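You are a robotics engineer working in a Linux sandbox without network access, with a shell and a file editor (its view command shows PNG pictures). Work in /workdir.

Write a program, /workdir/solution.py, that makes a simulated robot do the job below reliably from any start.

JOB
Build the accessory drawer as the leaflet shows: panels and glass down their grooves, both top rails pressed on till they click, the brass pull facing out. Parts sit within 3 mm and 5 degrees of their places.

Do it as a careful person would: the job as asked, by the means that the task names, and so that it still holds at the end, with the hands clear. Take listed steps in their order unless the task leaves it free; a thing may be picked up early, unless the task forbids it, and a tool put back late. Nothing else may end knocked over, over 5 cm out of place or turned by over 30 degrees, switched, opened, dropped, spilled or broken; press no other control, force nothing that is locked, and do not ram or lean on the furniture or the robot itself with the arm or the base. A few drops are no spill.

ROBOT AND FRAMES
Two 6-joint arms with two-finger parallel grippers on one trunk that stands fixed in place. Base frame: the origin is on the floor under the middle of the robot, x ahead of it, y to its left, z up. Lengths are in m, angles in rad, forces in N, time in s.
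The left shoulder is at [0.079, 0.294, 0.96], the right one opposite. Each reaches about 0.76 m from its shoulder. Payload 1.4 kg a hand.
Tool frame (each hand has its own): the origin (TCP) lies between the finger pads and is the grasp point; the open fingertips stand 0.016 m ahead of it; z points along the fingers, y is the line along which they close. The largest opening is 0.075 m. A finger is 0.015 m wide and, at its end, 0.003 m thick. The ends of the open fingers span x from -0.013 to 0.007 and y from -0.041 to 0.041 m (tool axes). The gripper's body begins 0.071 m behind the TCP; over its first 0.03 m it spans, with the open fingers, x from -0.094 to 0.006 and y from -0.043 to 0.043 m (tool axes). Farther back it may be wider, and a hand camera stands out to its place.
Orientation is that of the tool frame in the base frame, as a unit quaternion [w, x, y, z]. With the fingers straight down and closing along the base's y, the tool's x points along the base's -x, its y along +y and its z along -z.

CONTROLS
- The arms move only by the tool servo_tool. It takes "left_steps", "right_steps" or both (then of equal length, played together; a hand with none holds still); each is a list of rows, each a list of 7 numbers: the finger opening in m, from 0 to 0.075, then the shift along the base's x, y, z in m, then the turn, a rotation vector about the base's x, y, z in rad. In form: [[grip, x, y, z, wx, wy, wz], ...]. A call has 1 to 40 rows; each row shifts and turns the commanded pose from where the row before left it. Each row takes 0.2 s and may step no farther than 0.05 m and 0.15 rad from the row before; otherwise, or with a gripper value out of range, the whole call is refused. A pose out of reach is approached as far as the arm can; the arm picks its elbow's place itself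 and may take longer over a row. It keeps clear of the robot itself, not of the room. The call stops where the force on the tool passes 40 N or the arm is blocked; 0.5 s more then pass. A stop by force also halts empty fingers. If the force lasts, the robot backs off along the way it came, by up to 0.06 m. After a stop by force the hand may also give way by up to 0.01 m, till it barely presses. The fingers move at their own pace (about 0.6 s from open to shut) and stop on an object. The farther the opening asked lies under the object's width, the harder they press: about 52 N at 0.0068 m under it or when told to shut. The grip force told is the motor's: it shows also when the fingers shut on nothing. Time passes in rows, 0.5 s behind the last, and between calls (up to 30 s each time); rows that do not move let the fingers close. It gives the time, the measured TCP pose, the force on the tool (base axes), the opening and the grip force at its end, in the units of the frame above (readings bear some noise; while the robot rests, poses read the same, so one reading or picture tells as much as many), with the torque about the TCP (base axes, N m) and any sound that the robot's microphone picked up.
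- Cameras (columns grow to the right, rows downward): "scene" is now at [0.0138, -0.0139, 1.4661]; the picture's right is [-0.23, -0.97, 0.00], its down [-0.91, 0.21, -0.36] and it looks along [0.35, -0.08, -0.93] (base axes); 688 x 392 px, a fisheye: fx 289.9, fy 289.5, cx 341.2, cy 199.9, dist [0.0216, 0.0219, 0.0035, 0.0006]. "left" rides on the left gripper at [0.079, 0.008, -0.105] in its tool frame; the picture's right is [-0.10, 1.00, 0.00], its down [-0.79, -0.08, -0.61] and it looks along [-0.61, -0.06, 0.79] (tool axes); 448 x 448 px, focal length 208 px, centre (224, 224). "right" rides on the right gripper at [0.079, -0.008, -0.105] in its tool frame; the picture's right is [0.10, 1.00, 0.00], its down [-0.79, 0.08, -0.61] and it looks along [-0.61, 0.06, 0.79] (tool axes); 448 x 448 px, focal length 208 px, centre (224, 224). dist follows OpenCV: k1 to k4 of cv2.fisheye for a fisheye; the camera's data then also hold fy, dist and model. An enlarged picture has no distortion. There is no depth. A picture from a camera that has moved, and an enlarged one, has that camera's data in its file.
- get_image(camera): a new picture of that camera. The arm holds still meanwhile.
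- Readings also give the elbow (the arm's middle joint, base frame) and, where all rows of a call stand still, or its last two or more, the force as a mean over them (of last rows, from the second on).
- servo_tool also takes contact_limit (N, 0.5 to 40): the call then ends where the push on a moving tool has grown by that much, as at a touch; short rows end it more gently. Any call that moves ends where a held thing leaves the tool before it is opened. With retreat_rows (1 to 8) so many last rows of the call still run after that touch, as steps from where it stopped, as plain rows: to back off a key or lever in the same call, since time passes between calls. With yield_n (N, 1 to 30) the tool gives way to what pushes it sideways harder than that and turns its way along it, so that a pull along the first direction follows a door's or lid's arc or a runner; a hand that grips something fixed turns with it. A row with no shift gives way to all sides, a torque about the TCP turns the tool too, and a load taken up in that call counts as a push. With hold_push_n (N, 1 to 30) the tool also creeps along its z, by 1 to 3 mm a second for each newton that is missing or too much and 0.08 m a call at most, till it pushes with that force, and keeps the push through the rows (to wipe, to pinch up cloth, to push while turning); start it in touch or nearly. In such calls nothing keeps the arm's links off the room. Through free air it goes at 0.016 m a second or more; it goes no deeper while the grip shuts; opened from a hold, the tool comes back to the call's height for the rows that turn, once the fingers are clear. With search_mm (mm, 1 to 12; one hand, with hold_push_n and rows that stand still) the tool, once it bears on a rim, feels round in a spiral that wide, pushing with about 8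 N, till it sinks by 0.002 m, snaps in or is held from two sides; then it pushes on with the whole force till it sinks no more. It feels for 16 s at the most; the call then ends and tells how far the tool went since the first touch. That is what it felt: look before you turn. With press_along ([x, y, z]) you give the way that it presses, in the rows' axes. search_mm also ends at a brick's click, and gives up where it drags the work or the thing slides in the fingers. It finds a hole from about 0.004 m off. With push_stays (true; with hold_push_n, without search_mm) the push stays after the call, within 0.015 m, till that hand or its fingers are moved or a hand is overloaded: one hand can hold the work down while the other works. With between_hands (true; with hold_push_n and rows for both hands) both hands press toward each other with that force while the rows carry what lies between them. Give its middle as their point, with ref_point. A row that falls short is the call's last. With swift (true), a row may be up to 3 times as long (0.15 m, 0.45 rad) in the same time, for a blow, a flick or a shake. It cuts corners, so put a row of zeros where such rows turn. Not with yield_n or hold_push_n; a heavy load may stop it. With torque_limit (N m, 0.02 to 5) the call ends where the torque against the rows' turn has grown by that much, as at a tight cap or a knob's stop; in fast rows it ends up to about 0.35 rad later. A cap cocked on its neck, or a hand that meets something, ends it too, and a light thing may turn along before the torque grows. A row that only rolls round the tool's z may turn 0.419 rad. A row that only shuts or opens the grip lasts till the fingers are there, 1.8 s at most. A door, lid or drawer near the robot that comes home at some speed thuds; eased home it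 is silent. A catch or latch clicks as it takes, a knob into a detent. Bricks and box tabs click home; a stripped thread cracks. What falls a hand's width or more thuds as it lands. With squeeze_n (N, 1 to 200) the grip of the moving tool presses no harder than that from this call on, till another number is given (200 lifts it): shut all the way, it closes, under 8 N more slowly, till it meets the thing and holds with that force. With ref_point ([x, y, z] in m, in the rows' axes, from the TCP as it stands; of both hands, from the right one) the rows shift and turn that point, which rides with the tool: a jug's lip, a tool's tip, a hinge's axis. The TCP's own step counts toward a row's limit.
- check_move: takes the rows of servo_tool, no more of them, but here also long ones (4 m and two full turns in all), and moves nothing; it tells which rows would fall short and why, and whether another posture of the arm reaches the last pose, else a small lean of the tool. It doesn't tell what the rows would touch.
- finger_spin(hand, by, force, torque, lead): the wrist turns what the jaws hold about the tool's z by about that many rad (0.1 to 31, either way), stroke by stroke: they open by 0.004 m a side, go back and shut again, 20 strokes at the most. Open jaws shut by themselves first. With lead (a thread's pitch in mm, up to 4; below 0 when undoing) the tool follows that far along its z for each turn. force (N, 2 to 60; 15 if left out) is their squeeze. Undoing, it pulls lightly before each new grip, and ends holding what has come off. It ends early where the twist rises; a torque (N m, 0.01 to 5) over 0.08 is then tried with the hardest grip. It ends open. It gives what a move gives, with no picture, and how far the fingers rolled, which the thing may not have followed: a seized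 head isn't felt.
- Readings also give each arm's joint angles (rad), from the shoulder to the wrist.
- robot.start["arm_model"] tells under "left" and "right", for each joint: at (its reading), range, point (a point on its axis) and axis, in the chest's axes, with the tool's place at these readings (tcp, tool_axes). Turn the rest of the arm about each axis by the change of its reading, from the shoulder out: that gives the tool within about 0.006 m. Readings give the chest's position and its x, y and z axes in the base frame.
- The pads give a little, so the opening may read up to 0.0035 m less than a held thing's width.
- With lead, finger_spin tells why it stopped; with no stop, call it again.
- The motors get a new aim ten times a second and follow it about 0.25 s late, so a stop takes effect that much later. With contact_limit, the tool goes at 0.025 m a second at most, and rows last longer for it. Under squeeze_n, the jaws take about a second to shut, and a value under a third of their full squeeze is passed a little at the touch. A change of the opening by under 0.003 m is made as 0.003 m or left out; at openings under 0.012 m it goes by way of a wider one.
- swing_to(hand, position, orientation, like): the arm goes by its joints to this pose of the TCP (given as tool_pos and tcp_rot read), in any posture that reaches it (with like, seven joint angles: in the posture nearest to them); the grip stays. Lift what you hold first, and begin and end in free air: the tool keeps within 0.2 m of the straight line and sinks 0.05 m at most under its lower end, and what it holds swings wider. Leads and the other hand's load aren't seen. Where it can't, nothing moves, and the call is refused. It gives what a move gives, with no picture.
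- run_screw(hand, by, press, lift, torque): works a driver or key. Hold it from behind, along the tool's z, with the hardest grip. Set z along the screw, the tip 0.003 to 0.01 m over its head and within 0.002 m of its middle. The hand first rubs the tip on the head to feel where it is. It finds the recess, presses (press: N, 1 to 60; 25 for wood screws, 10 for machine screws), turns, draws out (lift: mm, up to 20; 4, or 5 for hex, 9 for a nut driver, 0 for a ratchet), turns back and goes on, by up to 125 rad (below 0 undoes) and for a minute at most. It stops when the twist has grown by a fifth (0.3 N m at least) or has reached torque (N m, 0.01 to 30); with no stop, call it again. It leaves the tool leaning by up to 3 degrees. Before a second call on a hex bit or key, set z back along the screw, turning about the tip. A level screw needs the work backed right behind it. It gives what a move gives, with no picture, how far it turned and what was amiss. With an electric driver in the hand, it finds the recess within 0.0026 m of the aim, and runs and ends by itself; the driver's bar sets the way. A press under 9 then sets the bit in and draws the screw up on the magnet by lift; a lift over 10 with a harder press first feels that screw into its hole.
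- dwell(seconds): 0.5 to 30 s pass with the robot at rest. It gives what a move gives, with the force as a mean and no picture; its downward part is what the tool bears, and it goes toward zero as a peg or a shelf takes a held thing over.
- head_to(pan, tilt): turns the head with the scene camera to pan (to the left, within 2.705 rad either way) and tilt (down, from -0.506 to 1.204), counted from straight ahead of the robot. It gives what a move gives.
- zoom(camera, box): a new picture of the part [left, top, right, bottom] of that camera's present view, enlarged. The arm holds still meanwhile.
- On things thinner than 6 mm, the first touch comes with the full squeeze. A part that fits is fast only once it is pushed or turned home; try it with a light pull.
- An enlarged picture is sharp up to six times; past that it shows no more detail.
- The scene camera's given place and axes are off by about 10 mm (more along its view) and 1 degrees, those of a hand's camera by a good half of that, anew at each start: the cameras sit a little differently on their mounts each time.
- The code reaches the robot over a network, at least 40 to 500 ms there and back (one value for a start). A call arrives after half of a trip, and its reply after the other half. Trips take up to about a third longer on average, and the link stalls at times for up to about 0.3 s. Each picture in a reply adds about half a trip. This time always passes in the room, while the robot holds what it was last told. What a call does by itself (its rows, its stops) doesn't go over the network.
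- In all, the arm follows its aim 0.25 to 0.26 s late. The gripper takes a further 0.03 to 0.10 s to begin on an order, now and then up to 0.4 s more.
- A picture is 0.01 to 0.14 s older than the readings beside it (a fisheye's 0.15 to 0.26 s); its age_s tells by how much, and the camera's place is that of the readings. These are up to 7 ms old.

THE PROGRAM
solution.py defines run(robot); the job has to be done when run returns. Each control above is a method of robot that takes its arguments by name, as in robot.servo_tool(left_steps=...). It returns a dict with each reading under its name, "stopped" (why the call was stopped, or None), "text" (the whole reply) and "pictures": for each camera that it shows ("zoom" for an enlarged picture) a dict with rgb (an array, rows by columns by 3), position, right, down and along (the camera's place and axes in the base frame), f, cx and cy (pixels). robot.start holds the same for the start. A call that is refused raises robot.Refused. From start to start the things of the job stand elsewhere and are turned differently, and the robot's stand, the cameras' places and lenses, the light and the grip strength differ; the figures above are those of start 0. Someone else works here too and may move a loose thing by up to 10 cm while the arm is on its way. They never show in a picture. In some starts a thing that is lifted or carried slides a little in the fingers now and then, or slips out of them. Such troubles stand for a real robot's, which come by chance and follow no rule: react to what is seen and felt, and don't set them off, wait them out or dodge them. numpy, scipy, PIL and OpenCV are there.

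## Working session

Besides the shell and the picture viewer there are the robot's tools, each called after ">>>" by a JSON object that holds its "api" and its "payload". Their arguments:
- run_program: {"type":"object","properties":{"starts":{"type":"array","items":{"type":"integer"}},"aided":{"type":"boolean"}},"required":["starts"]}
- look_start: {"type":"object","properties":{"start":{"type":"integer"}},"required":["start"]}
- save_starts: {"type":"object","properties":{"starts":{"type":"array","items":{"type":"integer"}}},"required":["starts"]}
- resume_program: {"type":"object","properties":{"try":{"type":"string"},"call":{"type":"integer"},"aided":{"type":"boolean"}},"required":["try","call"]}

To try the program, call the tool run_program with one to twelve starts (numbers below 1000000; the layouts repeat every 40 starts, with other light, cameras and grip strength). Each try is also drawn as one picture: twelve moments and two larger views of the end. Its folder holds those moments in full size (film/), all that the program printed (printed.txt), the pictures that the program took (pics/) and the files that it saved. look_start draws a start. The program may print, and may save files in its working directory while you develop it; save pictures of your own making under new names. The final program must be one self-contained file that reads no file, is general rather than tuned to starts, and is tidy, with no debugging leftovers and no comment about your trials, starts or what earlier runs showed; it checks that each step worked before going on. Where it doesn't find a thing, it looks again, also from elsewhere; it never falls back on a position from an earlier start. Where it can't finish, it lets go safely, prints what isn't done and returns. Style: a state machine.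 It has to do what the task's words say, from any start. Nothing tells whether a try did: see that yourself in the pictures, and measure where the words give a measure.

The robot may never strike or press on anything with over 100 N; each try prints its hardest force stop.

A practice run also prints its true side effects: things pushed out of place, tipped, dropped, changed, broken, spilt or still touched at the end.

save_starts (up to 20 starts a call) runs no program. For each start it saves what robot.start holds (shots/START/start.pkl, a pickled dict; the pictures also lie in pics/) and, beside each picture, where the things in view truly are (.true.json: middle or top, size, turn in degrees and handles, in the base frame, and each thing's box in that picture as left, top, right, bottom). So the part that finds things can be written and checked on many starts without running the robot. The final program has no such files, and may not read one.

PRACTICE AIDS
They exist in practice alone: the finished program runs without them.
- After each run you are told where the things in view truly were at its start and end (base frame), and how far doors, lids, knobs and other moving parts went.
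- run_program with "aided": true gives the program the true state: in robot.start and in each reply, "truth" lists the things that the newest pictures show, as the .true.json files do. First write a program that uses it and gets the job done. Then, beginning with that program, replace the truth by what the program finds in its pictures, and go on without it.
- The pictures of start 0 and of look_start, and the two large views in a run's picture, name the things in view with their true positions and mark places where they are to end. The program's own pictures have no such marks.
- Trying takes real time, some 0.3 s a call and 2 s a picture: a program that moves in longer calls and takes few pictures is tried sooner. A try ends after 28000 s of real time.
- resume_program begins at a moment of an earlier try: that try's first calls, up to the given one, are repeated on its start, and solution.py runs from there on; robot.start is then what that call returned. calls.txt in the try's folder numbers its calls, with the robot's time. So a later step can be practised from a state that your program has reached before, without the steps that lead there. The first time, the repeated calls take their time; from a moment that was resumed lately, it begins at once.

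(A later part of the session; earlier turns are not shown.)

```bash
cd /workdir && cat src/b_vision.py src/c_arm.py
```

```text
# ---------------------------------------------------------------- fitting edge models

def to_pixels(lens, points):
    """Pixel centres of points given in a camera's frame."""
    x, y, z = np.moveaxis(points, -1, 0)
    if lens.get('model') == 'fisheye':
        radius = np.hypot(x, y) + 1e-12
        angle = np.arctan2(radius, z)
        scale = angle * np.polyval([*lens['dist'][::-1], 1], angle ** 2) / radius
    else:
        scale = 1 / np.maximum(z, 1e-3)
    return np.stack([lens['cx'] - 0.5 + lens['f'] * x * scale,
                     lens['cy'] - 0.5 + lens.get('fy', lens['f']) * y * scale], -1)


def told_pose(picture):
    u, _, v = np.linalg.svd(np.c_[picture['right'], picture['down'], picture['along']])
    return pose(u @ v, picture['position'])


def sample(image, pixels):
    pixels = pixels.astype(np.float32)
    return cv2.remap(image, pixels[..., 0], pixels[..., 1], cv2.INTER_LINEAR, borderMode=cv2.BORDER_REPLICATE)


def ray_hits(eye, points, planes, reach=1.0, shrink=0.3 * MM):
    """Whether the rays from the eye through the points enter a block before `reach`."""
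    hit = np.zeros(len(points), bool)
    rays = (points - eye).T.astype(np.float32)
    for faces in planes:
        rate = faces[:, :3].astype(np.float32) @ rays + np.float32(1e-12)
        at = -(faces[:, :3] @ eye + faces[:, 3] + shrink).astype(np.float32)[:, None] / rate
        enter = np.where(rate < 0, at, 0).max(0)
        hit |= enter < np.minimum(np.where(rate > 0, at, reach).min(0), reach)
    return hit


class View:
    """One picture and the camera that took it."""

    def __init__(self, picture, camera):
        self.lens = picture
        self.camera = camera
        self.image = cv2.GaussianBlur(np.asarray(picture['rgb'], np.float32), (0, 0), 0.8)
        self.size = np.array(self.image.shape[1::-1])
        self.slopes = [cv2.Scharr(self.image, -1, dx, 1 - dx) / 32 for dx in (1, 0)]
        lit = self.image[::3, ::3].max(2) < 250
        self.grain = 0.5 + 2 * np.median(np.r_[norm(self.slopes[0][::3, ::3])[lit], 0.5])

    def project(self, points):
        local = apply(inv(self.camera.world), points)
        return to_pixels(self.lens, local), local[..., 2]

    def frames(self, pixels, depth):
        return (depth > 0.03) & (pixels > 3).all(-1) & (pixels < self.size - 4).all(-1)

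    def blocks_in_sight(self, bodies):
        found = [np.zeros((0, 6, 4))]
        for body in bodies:
            pixels, depth = self.project(body.blocks)
            outside = (pixels < 0).all(1).any(1) | (pixels > self.size).all(1).any(1) | (depth < 0).all(1)
            found.append(body.planes[~outside])
        return np.concatenate(found)

    def shows(self, points, bodies):
        """Which of the points are in the picture and not hidden by the bodies."""
        seen = self.frames(*self.project(points))
        seen[seen] = ~ray_hits(self.camera.world[:3, 3], points[seen], self.blocks_in_sight(bodies))
        return seen

    def edge_points(self, body, scenery, step, most):
        """Visible points on a body's edges: place, pixel, normal in the picture."""
        frame = body.world
        points = apply(frame, body.shape.points)
        pixels, depth = self.project(points)
        along = self.project(points + body.shape.tangents @ frame[:3, :3].T * MM)[0] - pixels
        density = np.minimum(norm(along) / step, 1) * self.frames(pixels, depth)
        keep = body.shape.rank < density * min(1, 2 * most / (density.sum() + 1))
        keep[keep] = self.shows(points[keep], [b for b in scenery if b is not body and not b.shape.clear] + [body])
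        along = along[keep] / norm(along[keep])[:, None]
        return points[keep], pixels[keep], along[:, ::-1] * [-1, 1]

    def edges_near(self, body, pixels, normals, reach, count):
        """Offsets along each normal at which the picture has an edge, and how well each suits."""
        steps = np.arange(-np.ceil(reach.max()) - 3, np.ceil(reach.max()) + 4)
        tangents = normals[:, ::-1] * [1, -1]
        line = pixels[:, None] + normals[:, None] * steps[:, None]
        gx, gy = (sum(sample(slope, line + k * tangents[:, None]) for k in (-2, 0, 2)) / 3 for slope in self.slopes)
        nx, ny = normals.T.astype(np.float32)[..., None, None]
        across, lengthwise = norm(gx * nx + gy * ny), norm(gx * ny - gy * nx)[:, 3:-3]
        before, peak, after = across[:, 2:-4], across[:, 3:-3], across[:, 4:-2]
        weight = peak ** 2 / (peak ** 2 + self.grain ** 2 + 6 * lengthwise ** 2)
        weight *= (peak >= before) & (peak > after) & (weight > 0.3) & (abs(steps[3:-3]) <= reach[:, None])
        if body.shape.tint is not None:
            colour = sample(self.image, line)
            tint = colour @ body.shape.tint / (colour.sum(2) + 30)
            inward = self.covers(body, pixels + 3 * normals) * 1.0 - self.covers(body, pixels - 3 * normals)
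            suits = 0.65 + 0.55 * np.tanh((tint[:, 6:] - tint[:, :-6]) * inward[:, None])
            weight = weight * np.maximum(suits, 0.1 if body.shape.clear else 0.55)
        offset = steps[3:-3] + 0.5 * (before - after) / np.minimum(before - 2 * peak + after, -1e-3)
        best = np.argsort(-weight, 1)[:, :count]
        return np.take_along_axis(offset, best, 1), np.take_along_axis(weight, best, 1)

    def covers(self, body, pixels):
        lens, frame = self.lens, self.camera.world
        rays = np.c_[(pixels + 0.5 - [lens['cx'], lens['cy']]) / lens['f'], np.ones(len(pixels))]
        return ray_hits(frame[:3, 3], apply(frame, rays), body.planes, 5.0, 0.0)


class Fit:
    """Moves uncertain poses until the edges of the bodies lie on those in the views."""
    TRUST = 0.15

    def __init__(self, views, bodies, unknowns, scenery):
        self.views, self.bodies, self.unknowns, self.scenery = views, bodies, unknowns, scenery
        self.roots = [np.linalg.cholesky(u.prior_cov) for u in unknowns]
        self.random = np.random.default_rng(0)
        self.labels = np.zeros((0, 2), int)
        self.matched = np.zeros(0)

    def search(self, width=1.0):
        for scale in (width, width / 4):
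            self.improve(scale)
        return self.refine()

    def refine(self):
        for _ in range(2):
            self.improve(0.0)
        return self

    def support(self, body=None, views=None):
        """Share of the edge points that found an edge, and their number."""
        chosen = np.isin(self.labels[:, 0], [self.views.index(v) for v in views or self.views])
        if body is not None:
            chosen &= self.labels[:, 1] == self.bodies.index(body)
        return self.matched[chosen].sum() / (chosen.sum() + 3), int(chosen.sum())

    def measure(self, view, body, width):
        points, pixels, normals = view.edge_points(body, self.scenery, *((7, 150) if width else (4, 400)))
        if not len(points):
            return None
        frame = view.camera.world
        local = apply(inv(frame), points)
        zoom = view.lens['f'] / local[:, 2]
        rate = np.c_[normals, -(normals * local[:, :2]).sum(1) / local[:, 2]] * zoom[:, None] @ frame[:3, :3].T
        columns = []
        for unknown, root in zip(self.unknowns, self.roots):
            sign = body.rides_on(unknown) * 1.0 - view.camera.rides_on(unknown)
            pull = rate @ unknown.world[:3, :3]
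            columns.append(sign * np.c_[np.cross(apply(inv(unknown.world), points), pull), pull] @ root)
        slope = np.hstack(columns)
        slack = np.hypot(0.7, 0.2 * MM * zoom)
        reach = np.minimum(3 * width * norm(slope) + 4 * slack, 150)
        return (slope, slack, *view.edges_near(body, pixels, normals, reach, 6 if width else 2))

    def improve(self, width):
        found = {(v, b): self.measure(view, body, width)
                 for v, view in enumerate(self.views) for b, body in enumerate(self.bodies)}
        found = {label: rows for label, rows in found.items() if rows is not None}
        if not found:
            self.labels, self.matched = np.zeros((0, 2), int), np.zeros(0)
            return
        self.labels = np.repeat(list(found), [len(rows[0]) for rows in found.values()], 0)
        slope, slack, offset, weight = (np.concatenate(column).astype(np.float32) for column in zip(*found.values()))
        offset, weight = offset.T[:, None].copy(), weight.T[:, None].copy()
        moved = np.concatenate([np.linalg.solve(root, to_twist(inv(u.prior) @ u.local))
                                for u, root in zip(self.unknowns, self.roots)])
        size = len(moved)

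        def closeness(guesses, blur, rows=slice(None)):
            scale = np.hypot(slack[rows], np.float32(blur * width) * norm(slope[rows]))
            miss = (offset[..., rows] - guesses.astype(np.float32) @ slope[rows].T) / scale
            return 1 / (1 + miss * miss), miss, scale

        def best_of(guesses, blur, count, stride=1):
            rows = slice(None, None, stride)
            score = (weight[..., rows] * closeness(guesses, blur, rows)[0]).max(0).sum(1) * stride
            return guesses[np.argsort(((guesses + moved) ** 2).sum(1) - 4 * self.TRUST * score)[:count]]

        guesses = np.zeros((1, size))
        if width:
            tries = self.random.normal(size=(3000, size)) * width * self.random.uniform(0.4, 1.4, (3000, 1))
            guesses = np.vstack([guesses, best_of(tries, 0.15, 60, len(slope) // 200 + 1)])
        exact = slope.astype(float)
        products = (exact[:, :, None] * exact[:, None]).reshape(len(slope), -1)
        for blur, count in ((0.2, 61), (0.15, 61), (0.1, 40), (0.07, 24), (0.05, 16), (0.03, 12), (0.02, 8), (0.01, 1)):
            close, miss, scale = closeness(guesses, blur)
            pull = self.TRUST * weight * close * close
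            stiffness = ((pull.sum(0) / scale ** 2) @ products).reshape(-1, size, size) + np.eye(size)
            force = ((pull * miss).sum(0) / scale) @ exact - guesses - moved
            guesses = best_of(guesses + np.linalg.solve(stiffness, force[..., None])[..., 0], blur, count)
        self.matched = ((abs(closeness(guesses, 0)[1]) < 1.6) & (weight > 0.15)).any(0)[0]
        cov = np.linalg.inv(stiffness[0])
        for k, (unknown, root) in enumerate(zip(self.unknowns, self.roots)):
            own = slice(6 * k, 6 * k + 6)
            unknown.local = unknown.prior @ from_twist(root @ (moved + guesses[0])[own])
            unknown.cov = root @ cov[own, own] @ root.T


class Plan:
    """Pictures laid onto a level plane, to search a whole area for an outline."""

    def __init__(self, views, height, area, cell):
        self.xs, self.ys = (np.arange(low, high, cell) for low, high in area)
        self.cell, self.height = cell, height
        grid = np.stack(np.meshgrid(self.xs, self.ys, [height], indexing='ij'), -1)[:, :, 0]
        self.colour = np.zeros(grid.shape, np.float32)
        self.slopes = np.zeros((2, *grid.shape), np.float32)
        inside = np.full(grid.shape[:2], 3.0)
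        for view in views:
            pixels, depth = view.project(grid)
            blur = max(0.3, 0.4 * cell * view.lens['f'] / np.median(depth))
            colour = sample(cv2.GaussianBlur(view.image, (0, 0), blur), pixels)
            border = np.minimum(pixels, view.size - pixels).min(2)
            better = (border > inside) & (depth > 0)
            inside[better], self.colour[better] = border[better], colour[better]
            for axis in (0, 1):
                self.slopes[axis][better] = cv2.Scharr(np.log(colour + 20), -1, axis, 1 - axis)[better] / 32

    def blank(self, eye, blocks):
        """Wipe out what the eye sees of these blocks."""
        mask = np.zeros(self.colour.shape[:2], np.uint8)
        for corners in blocks:
            shadow = eye + (corners - eye) * (self.height - eye[2]) / (corners[:, 2:] - eye[2])
            cells = (shadow[:, 1::-1] - [self.ys[0], self.xs[0]]) / self.cell
            cv2.fillConvexPoly(mask, cv2.convexHull(np.round(cells).astype(np.int32)), 1)
        self.slopes[:, cv2.dilate(mask, np.ones((3, 3), np.uint8)) > 0] = 0

    def edge_maps(self, tint):
        """For sixteen outward directions, how much each cell looks like such a border."""
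        maps = []
        for angle in np.arange(16) * np.pi / 8:
            across = self.slopes[0] * np.cos(angle) + self.slopes[1] * np.sin(angle)
            lengthwise = norm(self.slopes[1] * np.cos(angle) - self.slopes[0] * np.sin(angle))
            edge = norm(across) ** 2 / (norm(across) ** 2 + 0.07 ** 2 + 6 * lengthwise ** 2)
            edge *= 0.75 - 0.25 * np.tanh(across @ tint)
            maps.append(cv2.GaussianBlur(edge.astype(np.float32), (0, 0), 0.7))
        return maps

    def hole_map(self):
        """How much each cell looks like a small dark spot, or lies near one."""
        light = np.log(self.colour[..., 0] + 20)
        ring = np.round(5 * MM / self.cell * np.array([rot_z(a)[:2, 0] for a in np.arange(8) * np.pi / 4]))
        depth = np.min([np.roll(light, step, (0, 1)) for step in ring.astype(int)], 0) - light
        depth *= self.slopes.any((0, 3))
        return cv2.GaussianBlur(cv2.dilate(np.clip(3 * depth, 0, 1), np.ones((3, 3))), (0, 0), 1)

    def find(self, half, tint, yaws, count, holes=()):
        """Best places (x, y, yaw) of a rectangle whose sides show, and end at its corners."""
        probes = [(np.array([x, 0, 0]), None, 5) for x in holes]
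        for side, (depth, span) in enumerate([half, half[::-1]] * 2):
            turn, weight = rot_z(side * np.pi / 2), np.sqrt(span)
            inner = np.linspace(-0.85, 0.85, int(1.5 * weight) + 1) * span
            probes += [(turn @ [depth, at, 0], 4 * side, weight / len(inner)) for at in inner]
            probes += [(turn @ [depth, s * (span + beyond), 0], 4 * side, -weight / 10)
                       for s in (-1, 1) for beyond in (10, 20)]
        pad = int((np.hypot(*half) + 30) * MM / self.cell)
        maps = [np.pad(m, pad) for m in self.edge_maps(tint) + [self.hole_map()]]
        rows, columns = self.colour.shape[:2]
        best, best_yaw = np.zeros((2, rows, columns), np.float32)
        for yaw in yaws:
            score, turn = np.zeros((rows, columns), np.float32), rot_z(yaw) * MM / self.cell
            for point, facing, weight in probes:
                i, j = np.round((turn @ point)[:2]).astype(int) + pad
                layer = maps[-1 if facing is None else (facing + round(yaw * 8 / np.pi)) % 16]
                score += np.float32(weight) * layer[i:i + rows, j:j + columns]
            best_yaw[score > best] = yaw
            best = np.maximum(best, score)
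        places = []
        for _ in range(count):
            i, j = np.unravel_index(best.argmax(), best.shape)
            places.append((self.xs[i], self.ys[j], best_yaw[i, j]))
            cv2.circle(best, (int(j), int(i)), int(0.02 / self.cell), 0, -1)
        return places


# ---------------------------------------------------------------- arms

class Arm:
    """Kinematics of one arm, and how its true pose differs from its readings."""
    JOINTS = [0, 1, 3, 4, 5, 6]
    DRIFT = spread(0.7, 2.0)

    def __init__(self, name, start):
        self.name = name
        self.side = 1 if name == 'left' else -1
        self.measure_links(start['arm_model'][name], np.array(start['chest position']))
        self.hand = Body(palm_shape())
        self.fingers = [Body(finger_shape(s), self.hand) for s in (1, -1)]
        self.lens = start['pictures'][name]
        self.camera = Body(Shape([block(-12, 12, -12, 12, -26, -2)], coarse=12), self.hand)
        self.camera.expect(inv(self.told(start)) @ told_pose(self.lens), spread(0.5, [4, 4, 8]))
        sizes = zip(self.lengths / MM, (45, 38, 40), (45, 38, 90))
        self.links = [Body(Shape([block(-back, half, -half, half, -30, length + 35)], coarse=40))
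                      for length, half, back in sizes]
        self.bodies = [self.hand, self.camera] + self.fingers + self.links
        self.error = np.zeros(24)
        self.error_cov = np.diag(np.r_[(np.array([0.5, 0.6, 0.6, 1.5, 1.5, 2.0]) * DEG) ** 2,
                                       np.diag(spread([0.2, 0.2, 0.8], [7, 7, 1.5])), np.diag(spread(1.5, 3)), np.diag(self.DRIFT)])
        self.angles = self.solve(self.told(start))
        self.load = None
        self.grip = 0.075
        self.update(start)
        self.aim = self.tool

    def measure_links(self, model, chest):
        points, axes = np.array(model['point']) + chest, np.array(model['axis'])
        tool = pose(np.array(model['tool_axes']).T, model['tcp'] + chest)
        wrist = points[6] + axes[6] * ((points[5] - points[6]) @ axes[6])
        self.base = np.r_[points[0, :2], points[1, 2]]
        self.shoulder = norm(points[1, :2] - points[0, :2])
        self.lengths = norm(np.diff([points[1], points[3], points[4], wrist], axis=0))
        self.wrist = apply(inv(tool), wrist[None])[0]
        angles = self.solve(tool)
        signs = np.sign((axes[self.JOINTS] * self.jacobian(angles)[:3].T).sum(1))
        room = (np.array(model['range']) - np.array(model['at'])[:, None])[self.JOINTS]
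        self.limits = np.sort(angles[:, None] + signs[:, None] * room, 1)
        self.limits[2, 0] = 0.3

    def told(self, reading):
        w, x, y, z = reading[self.name + '_tcp_rot']
        return pose(Rotation.from_quat([x, y, z, w]).as_matrix(), reading[self.name + '_tool_pos'])

    def solve(self, tools):
        """Joint angles that give these tool poses."""
        turn = tools[..., :3, :3]
        x, y, z = np.moveaxis(tools[..., :3, 3] + turn @ self.wrist - self.base, -1, 0)
        heading = np.arctan2(y, x)
        c, s = np.cos(heading), np.sin(heading)
        across = c[..., None] * turn[..., 1, :] - s[..., None] * turn[..., 0, :]
        pitch = np.arctan2(c * turn[..., 0, 2] + s * turn[..., 1, 2], turn[..., 2, 2]) % (2 * np.pi)
        upper, fore, last = self.lengths
        out, up = np.hypot(x, y) - self.shoulder - last * np.sin(pitch), z - last * np.cos(pitch)
        elbow = np.arccos(np.clip((out ** 2 + up ** 2 - upper ** 2 - fore ** 2) / (2 * upper * fore), -1, 1))
        shoulder = np.arctan2(out, up) - np.arctan2(fore * np.sin(elbow), upper + fore * np.cos(elbow))
        return np.stack([heading, shoulder, elbow, pitch - shoulder - elbow,
                         -np.arcsin(np.clip(across[..., 2], -1, 1)), np.arctan2(across[..., 0], across[..., 1])], -1)

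    def joint_frames(self, angles):
        """Frames of the six joints and of the tool."""
        steps = [pose(rot_z(angles[0]), self.base), pose(rot_y(angles[1]), (self.shoulder, 0, 0)),
                 pose(rot_y(angles[2]), (0, 0, self.lengths[0])), pose(rot_y(angles[3]), (0, 0, self.lengths[1])),
                 pose(rot_x(angles[4]), (0, 0, self.lengths[2])), pose(rot_z(angles[5])), shift(*-self.wrist)]
        frames = steps[:1]
        for step in steps[1:]:
            frames.append(frames[-1] @ step)
        return np.array(frames)

    def jacobian(self, angles):
        """Turn and shift of the tool, in base axes, for each joint."""
        frames = self.joint_frames(angles)
        axes = frames[range(6), :3, [2, 1, 1, 1, 0, 2]]
        return np.vstack([axes.T, np.cross(axes, frames[6, :3, 3] - frames[:6, :3, 3]).T])

    def room(self, angles):
        """How far the joints are from their ends."""
        return np.minimum(angles - self.limits[:, 0], self.limits[:, 1] - angles).min(-1)

    def strain(self, tools):
        """A cost that grows as these tool poses near the end of the arm's reach."""
        room = self.room(self.solve(tools))
        return np.where(room > 0.06, (np.maximum(0.4 - room, 0) / 0.12) ** 2, np.inf)

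    def within_reach(self, tool):
        """Joint angles for the reading that brings the hand truly nearest to this pose."""
        return np.clip(self.solve(self.reading_for(tool)), self.limits[:, 0] + 0.01, self.limits[:, 1] - 0.01)

    def tool_at(self, angles):
        return self.joint_frames(angles)[-1]

    def error_map(self, tool):
        """How joint, base, tool and passing errors displace the tool, in its own axes."""
        base = np.eye(6)
        base[3:, :3] = np.cross(np.eye(3), tool[:3, 3] - [0.4, 0, BOARD_TOP]).T
        to_tool = np.kron(np.eye(2), tool[:3, :3].T)
        return np.hstack([to_tool @ self.jacobian(self.solve(tool)), to_tool @ base, np.eye(6), np.eye(6)])

    def correction(self, tool):
        return from_twist(self.error_map(tool) @ self.error)

    def reading_for(self, tool):
        """The reading at which the hand truly is at this pose."""
        return tool @ inv(self.correction(tool @ inv(self.correction(tool))))

    def update(self, reading):
        self.tool = self.told(reading)
        self.opening = reading[self.name + '_opening']
        self.force = np.array(reading.get(self.name + '_mean force', reading[self.name + '_contact_force']))
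        before, self.angles = self.angles, self.solve(self.tool)
        kept = np.r_[np.ones(18), np.full(6, np.exp(-norm(self.angles - before) / 0.5))]
        self.error = self.error * kept
        self.error_cov = self.error_cov * np.outer(kept, kept)
        self.error_cov[18:, 18:] += self.DRIFT * (1.001 - kept[-1] ** 2)
        for finger, s in zip(self.fingers, (1, -1)):
            finger.local = shift(y=s * self.opening / 2)
        for link, frame in zip(self.links, self.joint_frames(self.angles)[1:]):
            link.local = frame
        self.predict()

    def predict(self):
        effect = self.error_map(self.tool)
        self.hand.expect(self.tool @ self.correction(self.tool), effect @ self.error_cov @ effect.T)

    def learn(self):
        """Take the hand's fitted pose into the error model."""
        hand = self.hand
        gain = self.error_cov @ self.error_map(self.tool).T @ inv(hand.prior_cov)
        self.error = self.error + gain @ (to_twist(inv(self.tool) @ hand.local) - to_twist(inv(self.tool) @ hand.prior))
        self.error_cov = self.error_cov + gain @ (hand.cov - hand.prior_cov) @ gain.T
        self.error_cov = (self.error_cov + self.error_cov.T) / 2
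        self.error_cov[18:, 18:] += 0.02 * self.DRIFT
        self.predict()

    def hull(self, opening):
        """Points on the gripper, in the tool's frame."""
        return np.vstack([f.shape.hull + [0, s * opening / 2, 0] for f, s in zip(self.fingers, (1, -1))]
                         + [self.hand.shape.hull, apply(self.camera.local, self.camera.shape.hull)])

    def posed(self, angles):
        """The arm's bodies as they would stand at these joint angles."""
        frames = self.joint_frames(angles)
        hand = Body(self.hand.shape, None, frames[-1])
        return ([hand] + [Body(body.shape, hand, body.local) for body in [self.camera] + self.fingers]
                + [Body(link.shape, None, frame) for link, frame in zip(self.links, frames[1:])])

    @property
    def rest_angles(self):
        return np.array([1.25 * self.side, -0.35, 1.85, 1.2, 0.0, 0.0])


def rows_through(frames, grip, speed):
    """Servo rows that lead through the poses, starting and ending gently."""
    frames = np.array(frames)
    turns = Rotation.from_matrix(frames[:, :3, :3])
    steps = np.maximum(norm(np.diff(frames[:, :3, 3], axis=0)), (turns[1:] * turns[:-1].inv()).magnitude() / 3)
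    marks = np.r_[0, np.cumsum(steps + 1e-9)]
    count = int(marks[-1] / (0.2 * speed)) + (4 if marks[-1] > 0.1 * speed else 2)
    pace = np.minimum(np.minimum(np.arange(count) + 1, count - np.arange(count)), 3)
    rows, last = [], frames[0]
    for at in np.interp(np.cumsum(pace) / pace.sum() * marks[-1], marks, np.arange(len(marks))):
        k = min(int(at), len(frames) - 2)
        frame = between(frames[k], frames[k + 1], at - k)
        rows.append([float(v) for v in (grip, *(frame - last)[:3, 3], *rotvec(frame[:3, :3] @ last[:3, :3].T))])
        last = frame
    return rows
```

```bash
cd /workdir && cat src/d_world.py
```

```text
# ---------------------------------------------------------------- what is known of the scene

HALF_TURN = spot(0, 0, 0, 180)


class Drawer(Body):
    name = 'drawer floor'
    DOUBT = spread([0, 0, 1.5], [5, 5, 0])
    DEPTH = 0.037

    def __init__(self):
        super().__init__(drawer_shape())


class Part(Body):
    """A loose part, and the seats in the drawer that it may take.

    DOUBT: how well its pose is known when it is first seen.
    TILTS: yaw, pitch and roll in which it may rest, in degrees.
    DEPTH: how far the fingers reach down beside it.
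    ENTRY: its height over the seat when the guides begin to take it.
    PLAY: how far off it may be then, lengthwise and across.
    """
    TURNS = [np.eye(4), HALF_TURN]
    HOLES = ()
    PRESSED = True
    rack = None

    def __init__(self, name, shape, seats):
        super().__init__(shape)
        self.name, self.seats = name, seats
        self.ends = shape.half * [[-1, 0, -1], [1, 0, -1]]
        self.found = False
        self.done = False

    def offset_from(self, frame):
        """How far the two ends of the part's underside are from where they would be in that pose."""
        return apply(inv(frame) @ self.world, self.ends) - self.ends

    def end_boxes(self):
        box = block(-0.03, 0.03, -0.02, 0.02, -0.04, min(2 * self.shape.half[2], 0.075))
        return [apply(self.world, box + end) for end in self.ends]

    def tilted(self, frame):
        turns = Rotation.from_euler('ZYX', self.TILTS, degrees=True).as_matrix()
        return [pose(rot_z(yaw_of(frame)) @ turn, frame[:3, 3]) for turn in turns]


class Panel(Part):
    DOUBT = spread([2, 0.3, 1.5], [6, 4, 0.5])
    TILTS = [(0, 0, 0)]
    DEPTH, ENTRY, PLAY = 0.03, 0.072, np.array([1.0, 0.8]) * MM
    PRESSED = False

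    def __init__(self, name, shape, seats, rack):
        super().__init__(name, shape, seats)
        self.rack = rack


class Rail(Part):
    DOUBT = spread([12, 3, 2], [5, 5, 5])
    TILTS = [(0, 0, 0), (0, 5, 0), (0, -5, 0), (0, 0, 28), (0, 0, -28)]
    DEPTH, ENTRY, PLAY = 0.011, 0.009, np.array([0.6, 0.6]) * MM
    HOLES = HOLES


class Pull(Part):
    DOUBT = spread([7, 3, 5], [4, 4, 4])
    TILTS = [(yaw, 0, roll) for yaw in (0, 180) for roll in (4, 16, 32)]
    DEPTH, ENTRY, PLAY = 0.012, 0.0144, np.array([1.2, 0.7]) * MM
    TURNS = [np.eye(4)]


def drawer_parts():
    """The parts in the leaflet's order."""
    level = FLOOR_TOP + PANEL_HALF
    sides = [spot(x, 0, level, 90) for x in (139, -139)]
    rails = [spot(x, 0, POST_TOP + 6, 90) for x in (139, -139)]
    return [Panel('back panel', panel_shape(133), [spot(0, 99, level)], spot(280, 0, PANEL_HALF, 90)),
            Panel('first side panel', panel_shape(93), sides, spot(-215, 30, PANEL_HALF, 90)),
            Panel('second side panel', panel_shape(93), sides, spot(-280, 30, PANEL_HALF, 90)),
            Panel('glass pane', glass_shape(), [spot(0, -99, level)], spot(215, 0, PANEL_HALF, 90)),
            Rail('first top rail', rail_shape(), rails),
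            Rail('second top rail', rail_shape(), rails),
            Pull('brass pull', pull_shape(), [spot(0, -105.9, level + PANEL_HALF - 11.4)])]


class World:
    """Takes pictures, and keeps the poses of the hands and of all things up to date."""
    AREA = ((0.16, 0.8), (-0.8, 0.65))

    def __init__(self, robot):
        self.robot = robot
        self.arms = [Arm(name, robot.start) for name in HANDS]
        self.head = Body()
        self.board = Body(board_shape())
        self.drawer = Drawer()
        self.parts = drawer_parts()
        self.glass = self.parts[3]
        self.room = Body(room_shape())
        self.backdrop = Body(backdrop_shape(), self.board)
        self.clicks = 0

    @property
    def things(self):
        return [self.board, self.drawer] + [part for part in self.parts if part.found]

    @property
    def to_do(self):
        return [part for part in self.parts if not part.done]

    def other(self, arm):
        return self.arms[1 - self.arms.index(arm)]

    def obstacles(self, *apart):
        return [self.room, self.backdrop] + [t for t in self.things if not any(t.rides_on(b) for b in apart)]

    def free_seats(self, part):
        return [seat for seat in part.seats
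                if not any(other.done and near(other.local, seat, 360, 10) for other in self.parts)]

    def update(self, reading):
        self.clicks += any(word in str(reading.get('heard')) for word in ('snap', 'click'))
        for arm in self.arms:
            arm.update(reading)

    # pictures

    def zoom(self, name, box):
        return self.robot.zoom(camera=name, box=[int(v) for v in box])['pictures']['zoom']

    def close_view(self, points, arm=None):
        """An enlarged picture of these points, from the head or from a hand."""
        name, camera = (arm.name, arm.camera) if arm else ('scene', self.head)
        lens = self.robot.start['pictures'][name]
        size = np.array(lens['rgb'].shape[1::-1])
        pixels = np.clip(to_pixels(lens, apply(inv(camera.world), points)), 0, size)
        low, high = pixels.min(0), pixels.max(0)
        half = int(np.clip((high - low).max() / 2 + 6, 40, size.min() / 2))
        middle = np.clip((low + high) // 2, half, size - half)
        return View(self.zoom(name, np.r_[middle - half, middle + half]), camera)

    def hand_view(self, arm, thing=None):
        """The hand camera's picture, enlarged if it is meant to show the small pull."""
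        if isinstance(thing, Pull):
            return self.close_view(apply(thing.world, 1.8 * thing.shape.box), arm)
        return View(self.robot.get_image(camera=arm.name)['pictures'][arm.name], arm.camera)

    def overview(self):
        return [View(self.zoom('scene', (x, 100, x + 175, 275)), self.head) for x in (130, 260, 390)]

    # fitting

    def fit(self, views, bodies, unknowns):
        return Fit(views, bodies, unknowns, self.things + [body for arm in self.arms for body in arm.bodies])

    def best_pose(self, body, frames, doubt, views):
        """Fit the body from each of these poses and keep the best; returns the supports, best first."""
        results = []
        for frame in frames:
            body.expect(frame, doubt)
            results.append((self.fit(views, [body], [body]).search().support()[0], body.local, body.cov))
        results.sort(key=lambda result: -result[0])
        body.expect(*results[0][1:])
        return [result[0] for result in results]

    def observe(self, views, bodies, unknowns):
        """Fit the unknown poses, and those of the hands that took the pictures."""
        arms = [arm for arm in self.arms if any(view.camera is arm.camera for view in views)]
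        fit = self.fit(views, bodies, [arm.hand for arm in arms] + unknowns).search()
        for arm in arms:
            arm.learn()
        return fit

    # finding things

    def calibrate_hand(self, arm):
        """Find how the hand's camera sits on its mount, from the outline of the fingers."""
        view = View(self.zoom(arm.name, (110, 130, 340, 360)), arm.camera)
        if Fit([view], arm.fingers, [arm.camera], [arm.hand]).search().support()[0] < 0.7:
            arm.camera.expect(arm.camera.prior, arm.camera.prior_cov)
            return False
        arm.camera.loosen(spread(0.02, 0.1))
        return True

    def find_board(self, views):
        """The board lies level, so it also tells how the head camera sits."""
        self.head.expect(told_pose(views[0].lens), spread(1, [8, 8, 14]))
        plan = Plan(views, BOARD_TOP, self.AREA, 6 * MM)
        for place in plan.find((437.5, 167.5), -AMBER, np.arange(-110, -69) * DEG, 3):
            self.head.local = self.head.prior
            self.board.expect(flat_pose(*place), spread([0, 0, 2], [20, 20, 0]))
            if Fit(views, [self.board], [self.head, self.board], []).search().support()[0] > 0.45:
                return True
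        return False

    def find_drawer(self, views):
        yaw = yaw_of(self.drawer.world)
        plan = Plan(views, BOARD_TOP + 0.01, self.AREA, 5 * MM)
        frames = [flat_pose(*place) for place in plan.find((150, 110), -DARK, yaw + np.arange(-90, 90, 2) * DEG, 4)]
        return self.best_pose(self.drawer, frames, spread([0, 0, 3], [9, 9, 0]), views)[0] > 0.5

    def tell_front(self):
        """The glass has the narrower grooves."""
        frame = self.drawer.world
        views = [self.close_view(apply(frame, block(x - 15, x + 15, y - 15, y + 15, 0, PIN_TOP) * MM))
                 for x in (-139, 139) for y in (-99, 99)]
        best, other = self.best_pose(self.drawer, [frame, frame @ HALF_TURN], spread([0, 0, 0.2], [0.5, 0.5, 0]), views)
        return best - other > 0.02

    def guesses(self, part, views):
        """Poses in which the part might rest, the likeliest first."""
        half = part.shape.half
        plan = Plan(views, BOARD_TOP + 2 * half[2], self.AREA, 2.5 * MM)
        known = np.concatenate([thing.blocks for thing in self.things] + [self.backdrop.blocks[1:]])
        plan.blank(views[0].camera.world[:3, 3], known[1:])
        tint = -DARK if part.shape.tint is None else part.shape.tint
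        places = plan.find(half[:2] / MM, tint, np.arange(0, np.pi, 2 * MM / half[0]), 3, part.HOLES)
        return [flat_pose(*place, BOARD_TOP + half[2]) for place in places]

    def find_part(self, part, views):
        """Search where it was, then the whole work area."""
        last = [part.world] if part.found else [] if part.rack is None else [self.board.world @ part.rack]
        part.parent = None
        part.found = bool(last) and self.best_pose(part, last, part.DOUBT / 4, views)[0] > 0.6
        for frame in [] if part.found else self.guesses(part, views):
            close = [self.close_view(apply(frame, part.shape.box))]
            if self.best_pose(part, part.tilted(frame), part.DOUBT, close)[0] > (0.45 if isinstance(part, Pull) else 0.7):
                part.found = True
                break
        return part.found

    def survey(self):
        """Find the board, the drawer and the panels, which together fix the head camera's place."""
        views = self.overview()
        if not (self.find_board(views) and self.find_drawer(views)):
            return False
        for part in self.parts[:4]:
            self.find_part(part, views)
        for thing in self.things[1:]:
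            thing.loosen(spread([0, 0, 0.5], [4, 4, 0]))
        self.fit(views, self.things, [self.head] + self.things).refine()
        return self.tell_front()

    def refresh(self):
        """Follow what has moved, and search for what is missing; returns whether the drawer is seen."""
        views, drawer = self.overview(), self.drawer
        if self.best_pose(drawer, [drawer.local], drawer.DOUBT, views)[0] < 0.55 and not self.find_drawer(views):
            return False
        for part in self.to_do:
            self.find_part(part, views)
        return True

    # looking closely

    def glance(self, arm, thing, doubt):
        """Place the hand and the thing by the hand's own picture; returns how well the thing shows."""
        thing.expect(thing.local, doubt)
        marks = [mark for mark in (self.board, self.drawer) if mark is not thing]
        return self.observe([self.hand_view(arm, thing)], marks + [thing], [thing]).support(thing)[0]

    def locate(self, arm):
        """Place the hand by the board and the drawer."""
        return self.observe([self.hand_view(arm)], [self.board, self.drawer], [])

    def examine(self, arm, thing):
        """A first look from the hand at the thing that it is to take; returns how well that shows."""
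        if isinstance(thing, Pull):
            self.locate(arm)
            frames = [thing.world] + thing.tilted(thing.world)
            return self.best_pose(thing, frames, thing.DOUBT, [self.hand_view(arm, thing)])[0]
        return self.glance(arm, thing, thing.DOUBT / 2)

    def compare(self, part, base, watcher, doubt):
        """Place the part against the drawer or the board, from the head and from a watching hand."""
        boxes, marks = part.end_boxes(), [base]
        if isinstance(part, Pull):
            boxes, marks = [np.vstack(boxes)] + self.glass.end_boxes(), [base, self.glass]
        views = [self.close_view(np.vstack(boxes))] + [self.close_view(box, watcher) for box in boxes]
        part.expect(part.local, doubt)
        self.drawer.expect(self.drawer.local, spread([0, 0, 0.25], [1, 1, 0]))
        fit = self.observe(views, marks + [part], [part, self.drawer])
        return min(fit.support(part)[0], fit.support(base)[0])
```

```bash
cd /workdir && cat src/e_move.py src/g_job.py
```

```text
# ---------------------------------------------------------------- moving

class Trouble(Exception):
    """A step did not go as expected."""


class Mover:
    """Moves one arm at a time, to poses that are meant truly and not as read."""

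    def __init__(self, world):
        self.world = world

    def send(self, arm, rows, **options):
        for first in range(0, len(rows), 40):
            batch = rows[first:first + 40]
            reply = self.world.robot.servo_tool(**{arm.name + '_steps': batch}, **options)
            self.world.update(reply)
            for row in batch:
                arm.aim = pose(rot(row[4:]) @ arm.aim[:3, :3], arm.aim[:3, 3] + row[1:4])
            if reply['stopped']:
                arm.aim = arm.tool
                raise Trouble('the %s arm was stopped: %s' % (arm.name, reply['stopped']))

    def stand(self, arm, count, **options):
        self.send(arm, [[float(arm.grip), 0, 0, 0, 0, 0, 0]] * count, **options)

    def set_grip(self, arm, opening):
        arm.grip = min(opening, 0.075)
        self.stand(arm, 2)

    def straight(self, arm, tool, speed=0.06):
        self.send(arm, rows_through([arm.tool, arm.tool_at(arm.within_reach(tool))], arm.grip, speed))

    def rise(self, arm, height, speed=0.06):
        self.straight(arm, raised(arm.hand.world, height), speed)

    def relax(self, arm):
        """Take back what the soft arm was told beyond what it touches."""
        if not near(arm.aim, arm.tool, 1, 2):
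            self.send(arm, rows_through([arm.aim, arm.tool], arm.grip, 0.06))

    def press(self, arm, force):
        """Push straight down with this force, and ease off again."""
        self.stand(arm, 8, hold_push_n=force, press_along=[0, 0, -1])
        self.stand(arm, 12, hold_push_n=1, press_along=[0, 0, -1])
        arm.aim = arm.tool

    def sweep(self, arm, stops):
        """Readings along a path that is straight in the joints between these stops."""
        return [arm.tool_at(a + (b - a) * share) for a, b in chain(stops)
                for share in np.linspace(0, 1, int(abs(b - a).max() / 0.04) + 2)]

    def lifted(self, arm, angles, height):
        """Joint angles with the tool at least at this height, drawn in if it would be out of reach."""
        tool = arm.tool_at(angles)
        if tool[2, 3] >= height:
            return angles
        tool[2, 3] = height
        return np.clip(arm.solve(tool), arm.limits[:, 0] + 0.05, arm.limits[:, 1] - 0.05)

    def travel_to(self, arm, angles):
        """Go to these joint angles over whatever lies between."""
        points = arm.hull(max(arm.opening, arm.grip))
        if arm.load:
            points = np.vstack([points, apply(arm.load.local, arm.load.shape.hull)])
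        obstacles = self.world.obstacles(arm.hand) + self.world.other(arm).bodies
        best = (-np.inf, None)
        for height in BOARD_TOP + np.array([0, 0.08, 0.12, 0.15, 0.18, 0.21, 0.24, 0.28, 0.32]):
            path = self.sweep(arm, [arm.angles, self.lifted(arm, arm.angles, height),
                                    self.lifted(arm, angles, height), angles])
            truly = np.array([tool @ arm.correction(tool) for tool in path])
            spots = apply(truly, points)
            free = clearance(spots, obstacles)
            wanted = np.min([free[end] + 0.2 * norm((spots - spots[end])[..., :2]).max(1) for end in (0, -1)], 0)
            spare = (free - np.minimum(wanted - 0.004, 0.025)).min()
            if spare > best[0]:
                best = spare, path
            if spare >= 0:
                break
        self.send(arm, rows_through([arm.tool] + best[1][1:], arm.grip, 0.15 if arm.load else 0.2))
        arm.aim = arm.tool

    def travel(self, arm, tool):
        self.travel_to(arm, arm.within_reach(tool))

    def park(self, arm):
        if norm(arm.angles - arm.rest_angles) > 0.2:
            self.travel_to(arm, arm.rest_angles)


# ---------------------------------------------------------------- the state machine

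class Job:
    """Each state is a method that returns the next state, or None at the end."""
    STEADY = spread(0.4, 0.8)
    SLID = spread([2, 5, 1.5], [5, 1.5, 4])
    PATIENCE = 8

    def __init__(self, robot):
        self.robot = robot
        self.world = World(robot)
        self.mover = Mover(self.world)
        self.planner = Planner(self.world)
        self.task = self.watcher = self.offset = None
        self.troubles = self.misses = 0

    def run(self):
        state = self.wake
        while state is not None:
            try:
                state = state()
            except (Trouble, self.robot.Refused) as trouble:
                print('%s: %s' % (state.__name__, trouble))
                self.troubles += 1
                state = self.recover if self.troubles < 2 * self.PATIENCE else None
        left = [part.name for part in self.world.to_do]
        print('Not done: %s.' % ', '.join(left) if left else 'The drawer is built.')

    # looking and deciding

    def wake(self):
        for arm in self.world.arms:
            calibrated = self.world.calibrate_hand(arm)
            self.mover.park(arm)
            if not calibrated:
                self.world.calibrate_hand(arm)
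        return self.survey

    def survey(self):
        for pan, tilt in ((0, 1.06), (-0.15, 1.0), (0.1, 1.1)):
            self.world.update(self.robot.head_to(pan=pan, tilt=tilt))
            if self.world.survey():
                return self.look_round
        print('The work board and the drawer floor were not found.')
        return None

    def look_round(self):
        for arm in sorted(self.world.arms, key=lambda arm: arm is not self.watcher):
            self.mover.park(arm)
        if self.troubles >= self.PATIENCE or not self.world.to_do:
            return None
        if not self.world.refresh():
            raise Trouble('the drawer is not to be seen')
        if not self.world.to_do[0].found:
            raise Trouble('the %s is not to be seen' % self.world.to_do[0].name)
        return self.plan

    def plan(self):
        self.task, self.misses = self.planner.next_transfer(), 0
        if self.task is None:
            raise Trouble('no hand can bring the %s to its place' % self.world.to_do[0].name)
        return self.approach

    # taking hold

    def approach(self):
        task, arm, thing = self.task, self.task.arm, self.task.thing
        self.mover.park(self.world.other(arm))
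        arm.grip, expected = task.opening, thing.world
        self.mover.travel(arm, task.over_thing(thing.DEPTH + 0.04))
        if self.world.examine(arm, thing) < 0.45:
            raise Trouble('the %s is not where it was seen' % thing.name)
        if near(expected, thing.world, 8, 12):
            return self.descend
        self.troubles += 0.5
        return self.plan

    def descend(self):
        task, arm, thing = self.task, self.task.arm, self.task.thing
        for height in (thing.DEPTH + 0.012, 0.001, 0, 0, 0):
            self.mover.straight(arm, task.over_thing(height))
            if self.world.glance(arm, thing, thing.DOUBT / 16) < 0.35:
                raise Trouble('the %s has moved' % thing.name)
            if near(task.over_thing(0), arm.hand.world, 3, 1 + 120 * thing.DEPTH):
                return self.grasp
        if near(task.over_thing(0), arm.hand.world, 5, 5):
            return self.grasp
        raise Trouble('the fingers do not get round the %s' % thing.name)

    def grasp(self):
        task, arm, thing = self.task, self.task.arm, self.task.thing
        self.mover.set_grip(arm, 0)
        if not -3 * MM < arm.opening - task.width < 1.5 * MM:
            raise Trouble('the fingers did not shut squarely on the %s' % thing.name)
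        if thing is self.world.drawer:
            return self.drag
        slip = to_twist(inv(arm.hand.world) @ task.over_thing(0)) * [0, 1, 0, 1, 0, 1]
        thing.parent, thing.local, arm.load = arm.hand, from_twist(slip) @ inv(task.hold), thing
        return self.lift

    def drag(self):
        """Slide the drawer along its path, correcting each step by where it has got to."""
        world, arm, drawer = self.world, self.task.arm, self.world.drawer
        for step, frame in enumerate(world.board.world @ np.r_[self.task.goal[1:], self.task.goal[-1:]]):
            before = arm.hand.world
            self.mover.straight(arm, frame @ inv(drawer.world) @ before, 0.04)
            turn = yaw_of(arm.hand.world @ inv(before))
            drawer.local = flat_pose(*arm.hand.world[:2, 3], turn) @ inv(flat_pose(*before[:2, 3], 0)) @ drawer.local
            if step % 2 == 1:
                world.best_pose(drawer, [drawer.local], drawer.DOUBT, [world.close_view(drawer.box)])
            if not near(arm.aim, arm.tool, 25, 70):
                raise Trouble('the drawer does not follow the hand')
        return self.release

    def lift(self):
        arm, part = self.task.arm, self.task.thing
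        self.mover.rise(arm, 0.035)
        if self.world.glance(arm, part, spread(2, 2)) < 0.3:
            raise Trouble('the %s does not show in the hand' % part.name)
        return self.carry

    # setting down

    def move_over_goal(self, height, speed=0.04):
        self.mover.straight(self.task.arm, self.task.over_goal(height) @ inv(self.task.thing.local), speed)

    def measure(self, doubt):
        """Find how far the part's ends are from the goal."""
        task, part = self.task, self.task.thing
        if self.world.compare(part, task.base, self.watcher, doubt) < 0.5:
            if task.arm.load:
                self.world.glance(task.arm, part, self.SLID)
            self.world.locate(self.watcher)
            if self.world.compare(part, task.base, self.watcher, self.SLID / 4) < 0.4:
                raise Trouble('the %s or its place is not where it should be' % part.name)
        self.offset = part.offset_from(task.over_goal(0))

    def carry(self):
        task, arm, part = self.task, self.task.arm, self.task.thing
        self.mover.travel(arm, task.over_goal(task.entry + 0.028) @ inv(part.local))
        if isinstance(part, Pull):
            self.world.locate(arm)
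        if self.world.glance(arm, part, self.SLID) < 0.3:
            raise Trouble('the %s does not show in the hand' % part.name)
        return self.watch if task.entry else self.lay_down

    def lay_down(self):
        for height in (0.008, 0.0):
            self.move_over_goal(height)
        return self.release

    def watch(self):
        tool, self.watcher = self.planner.lookout(self.task), self.task.arm
        if tool is not None:
            self.watcher = self.world.other(self.task.arm)
            self.watcher.grip = 0.075
            self.mover.travel(self.watcher, tool)
            self.world.locate(self.watcher)
        self.world.clicks = 0
        return self.align

    def align(self):
        task, part = self.task, self.task.thing
        for attempt in range(12):
            self.measure(self.STEADY * (1 if attempt else 4))
            gaps = self.offset[:, 2] - task.entry
            roll = to_twist(inv(task.over_goal(0)) @ part.world)[0]
            error = max((abs(self.offset[:, :2]) / part.PLAY).max(), np.ptp(gaps) / (1.5 * MM), abs(roll) / DEG)
            if error < 1 + attempt / 8 and gaps.max() < 0.008:
                return self.enter
            self.move_over_goal(task.entry + (0.0045 if error < 4 else 0.009))
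        raise Trouble('the %s cannot be held over its place' % part.name)

    def enter(self):
        task = self.task
        for _ in range(2):
            heights = self.offset[:, 2]
            self.mover.rise(task.arm, task.entry - 0.009 - heights.mean(), 0.03)
            self.measure(2 * self.STEADY)
            if self.offset[:, 2].max() < task.entry - 0.004:
                return self.lower
            if self.offset[:, 2].max() > task.entry - 0.0012:
                break
        self.misses += 1
        if self.misses > 5:
            raise Trouble('the %s does not go in' % task.thing.name)
        self.mover.relax(task.arm)
        self.mover.rise(task.arm, task.entry + 0.008 - self.offset[:, 2].min())
        return self.align

    def lower(self):
        for _ in range(3):
            if self.offset[:, 2].max() < 0.0015:
                break
            self.mover.rise(self.task.arm, -self.offset[:, 2].mean() - 0.004, 0.04)
            self.measure(4 * self.STEADY)
        return self.press if self.task.thing.PRESSED else self.release

    def press(self):
        for force in (10, 19, 28):
            if not self.world.clicks:
                self.mover.press(self.task.arm, force)
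        return self.release

    def let_go(self, arm, opening):
        self.mover.relax(arm)
        if arm.load:
            arm.load.attach(None)
        arm.load = None
        self.mover.set_grip(arm, opening)
        self.mover.rise(arm, 0.055)

    def release(self):
        self.let_go(self.task.arm, self.task.opening)
        return self.check if self.task.base is self.world.drawer else self.look_round

    def check(self):
        part = self.task.thing
        self.measure(4 * self.STEADY)
        if (abs(self.offset) > np.array([2.8, 2, 2]) * MM).any():
            raise Trouble('the %s does not sit in its place' % part.name)
        part.parent, part.local, part.done = self.world.drawer, self.task.goal, True
        self.troubles = 0
        return self.look_round

    # when something went wrong

    def recover(self):
        for arm in self.world.arms:
            if arm.load and arm.opening > self.task.width / 2:
                return None
            if self.task and arm is self.task.arm and norm(arm.angles - arm.rest_angles) > 0.2:
                self.let_go(arm, max(self.task.opening, arm.opening + 0.01 * (arm.grip == 0)))
        return self.look_round


def run(robot):
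    Job(robot).run()
```

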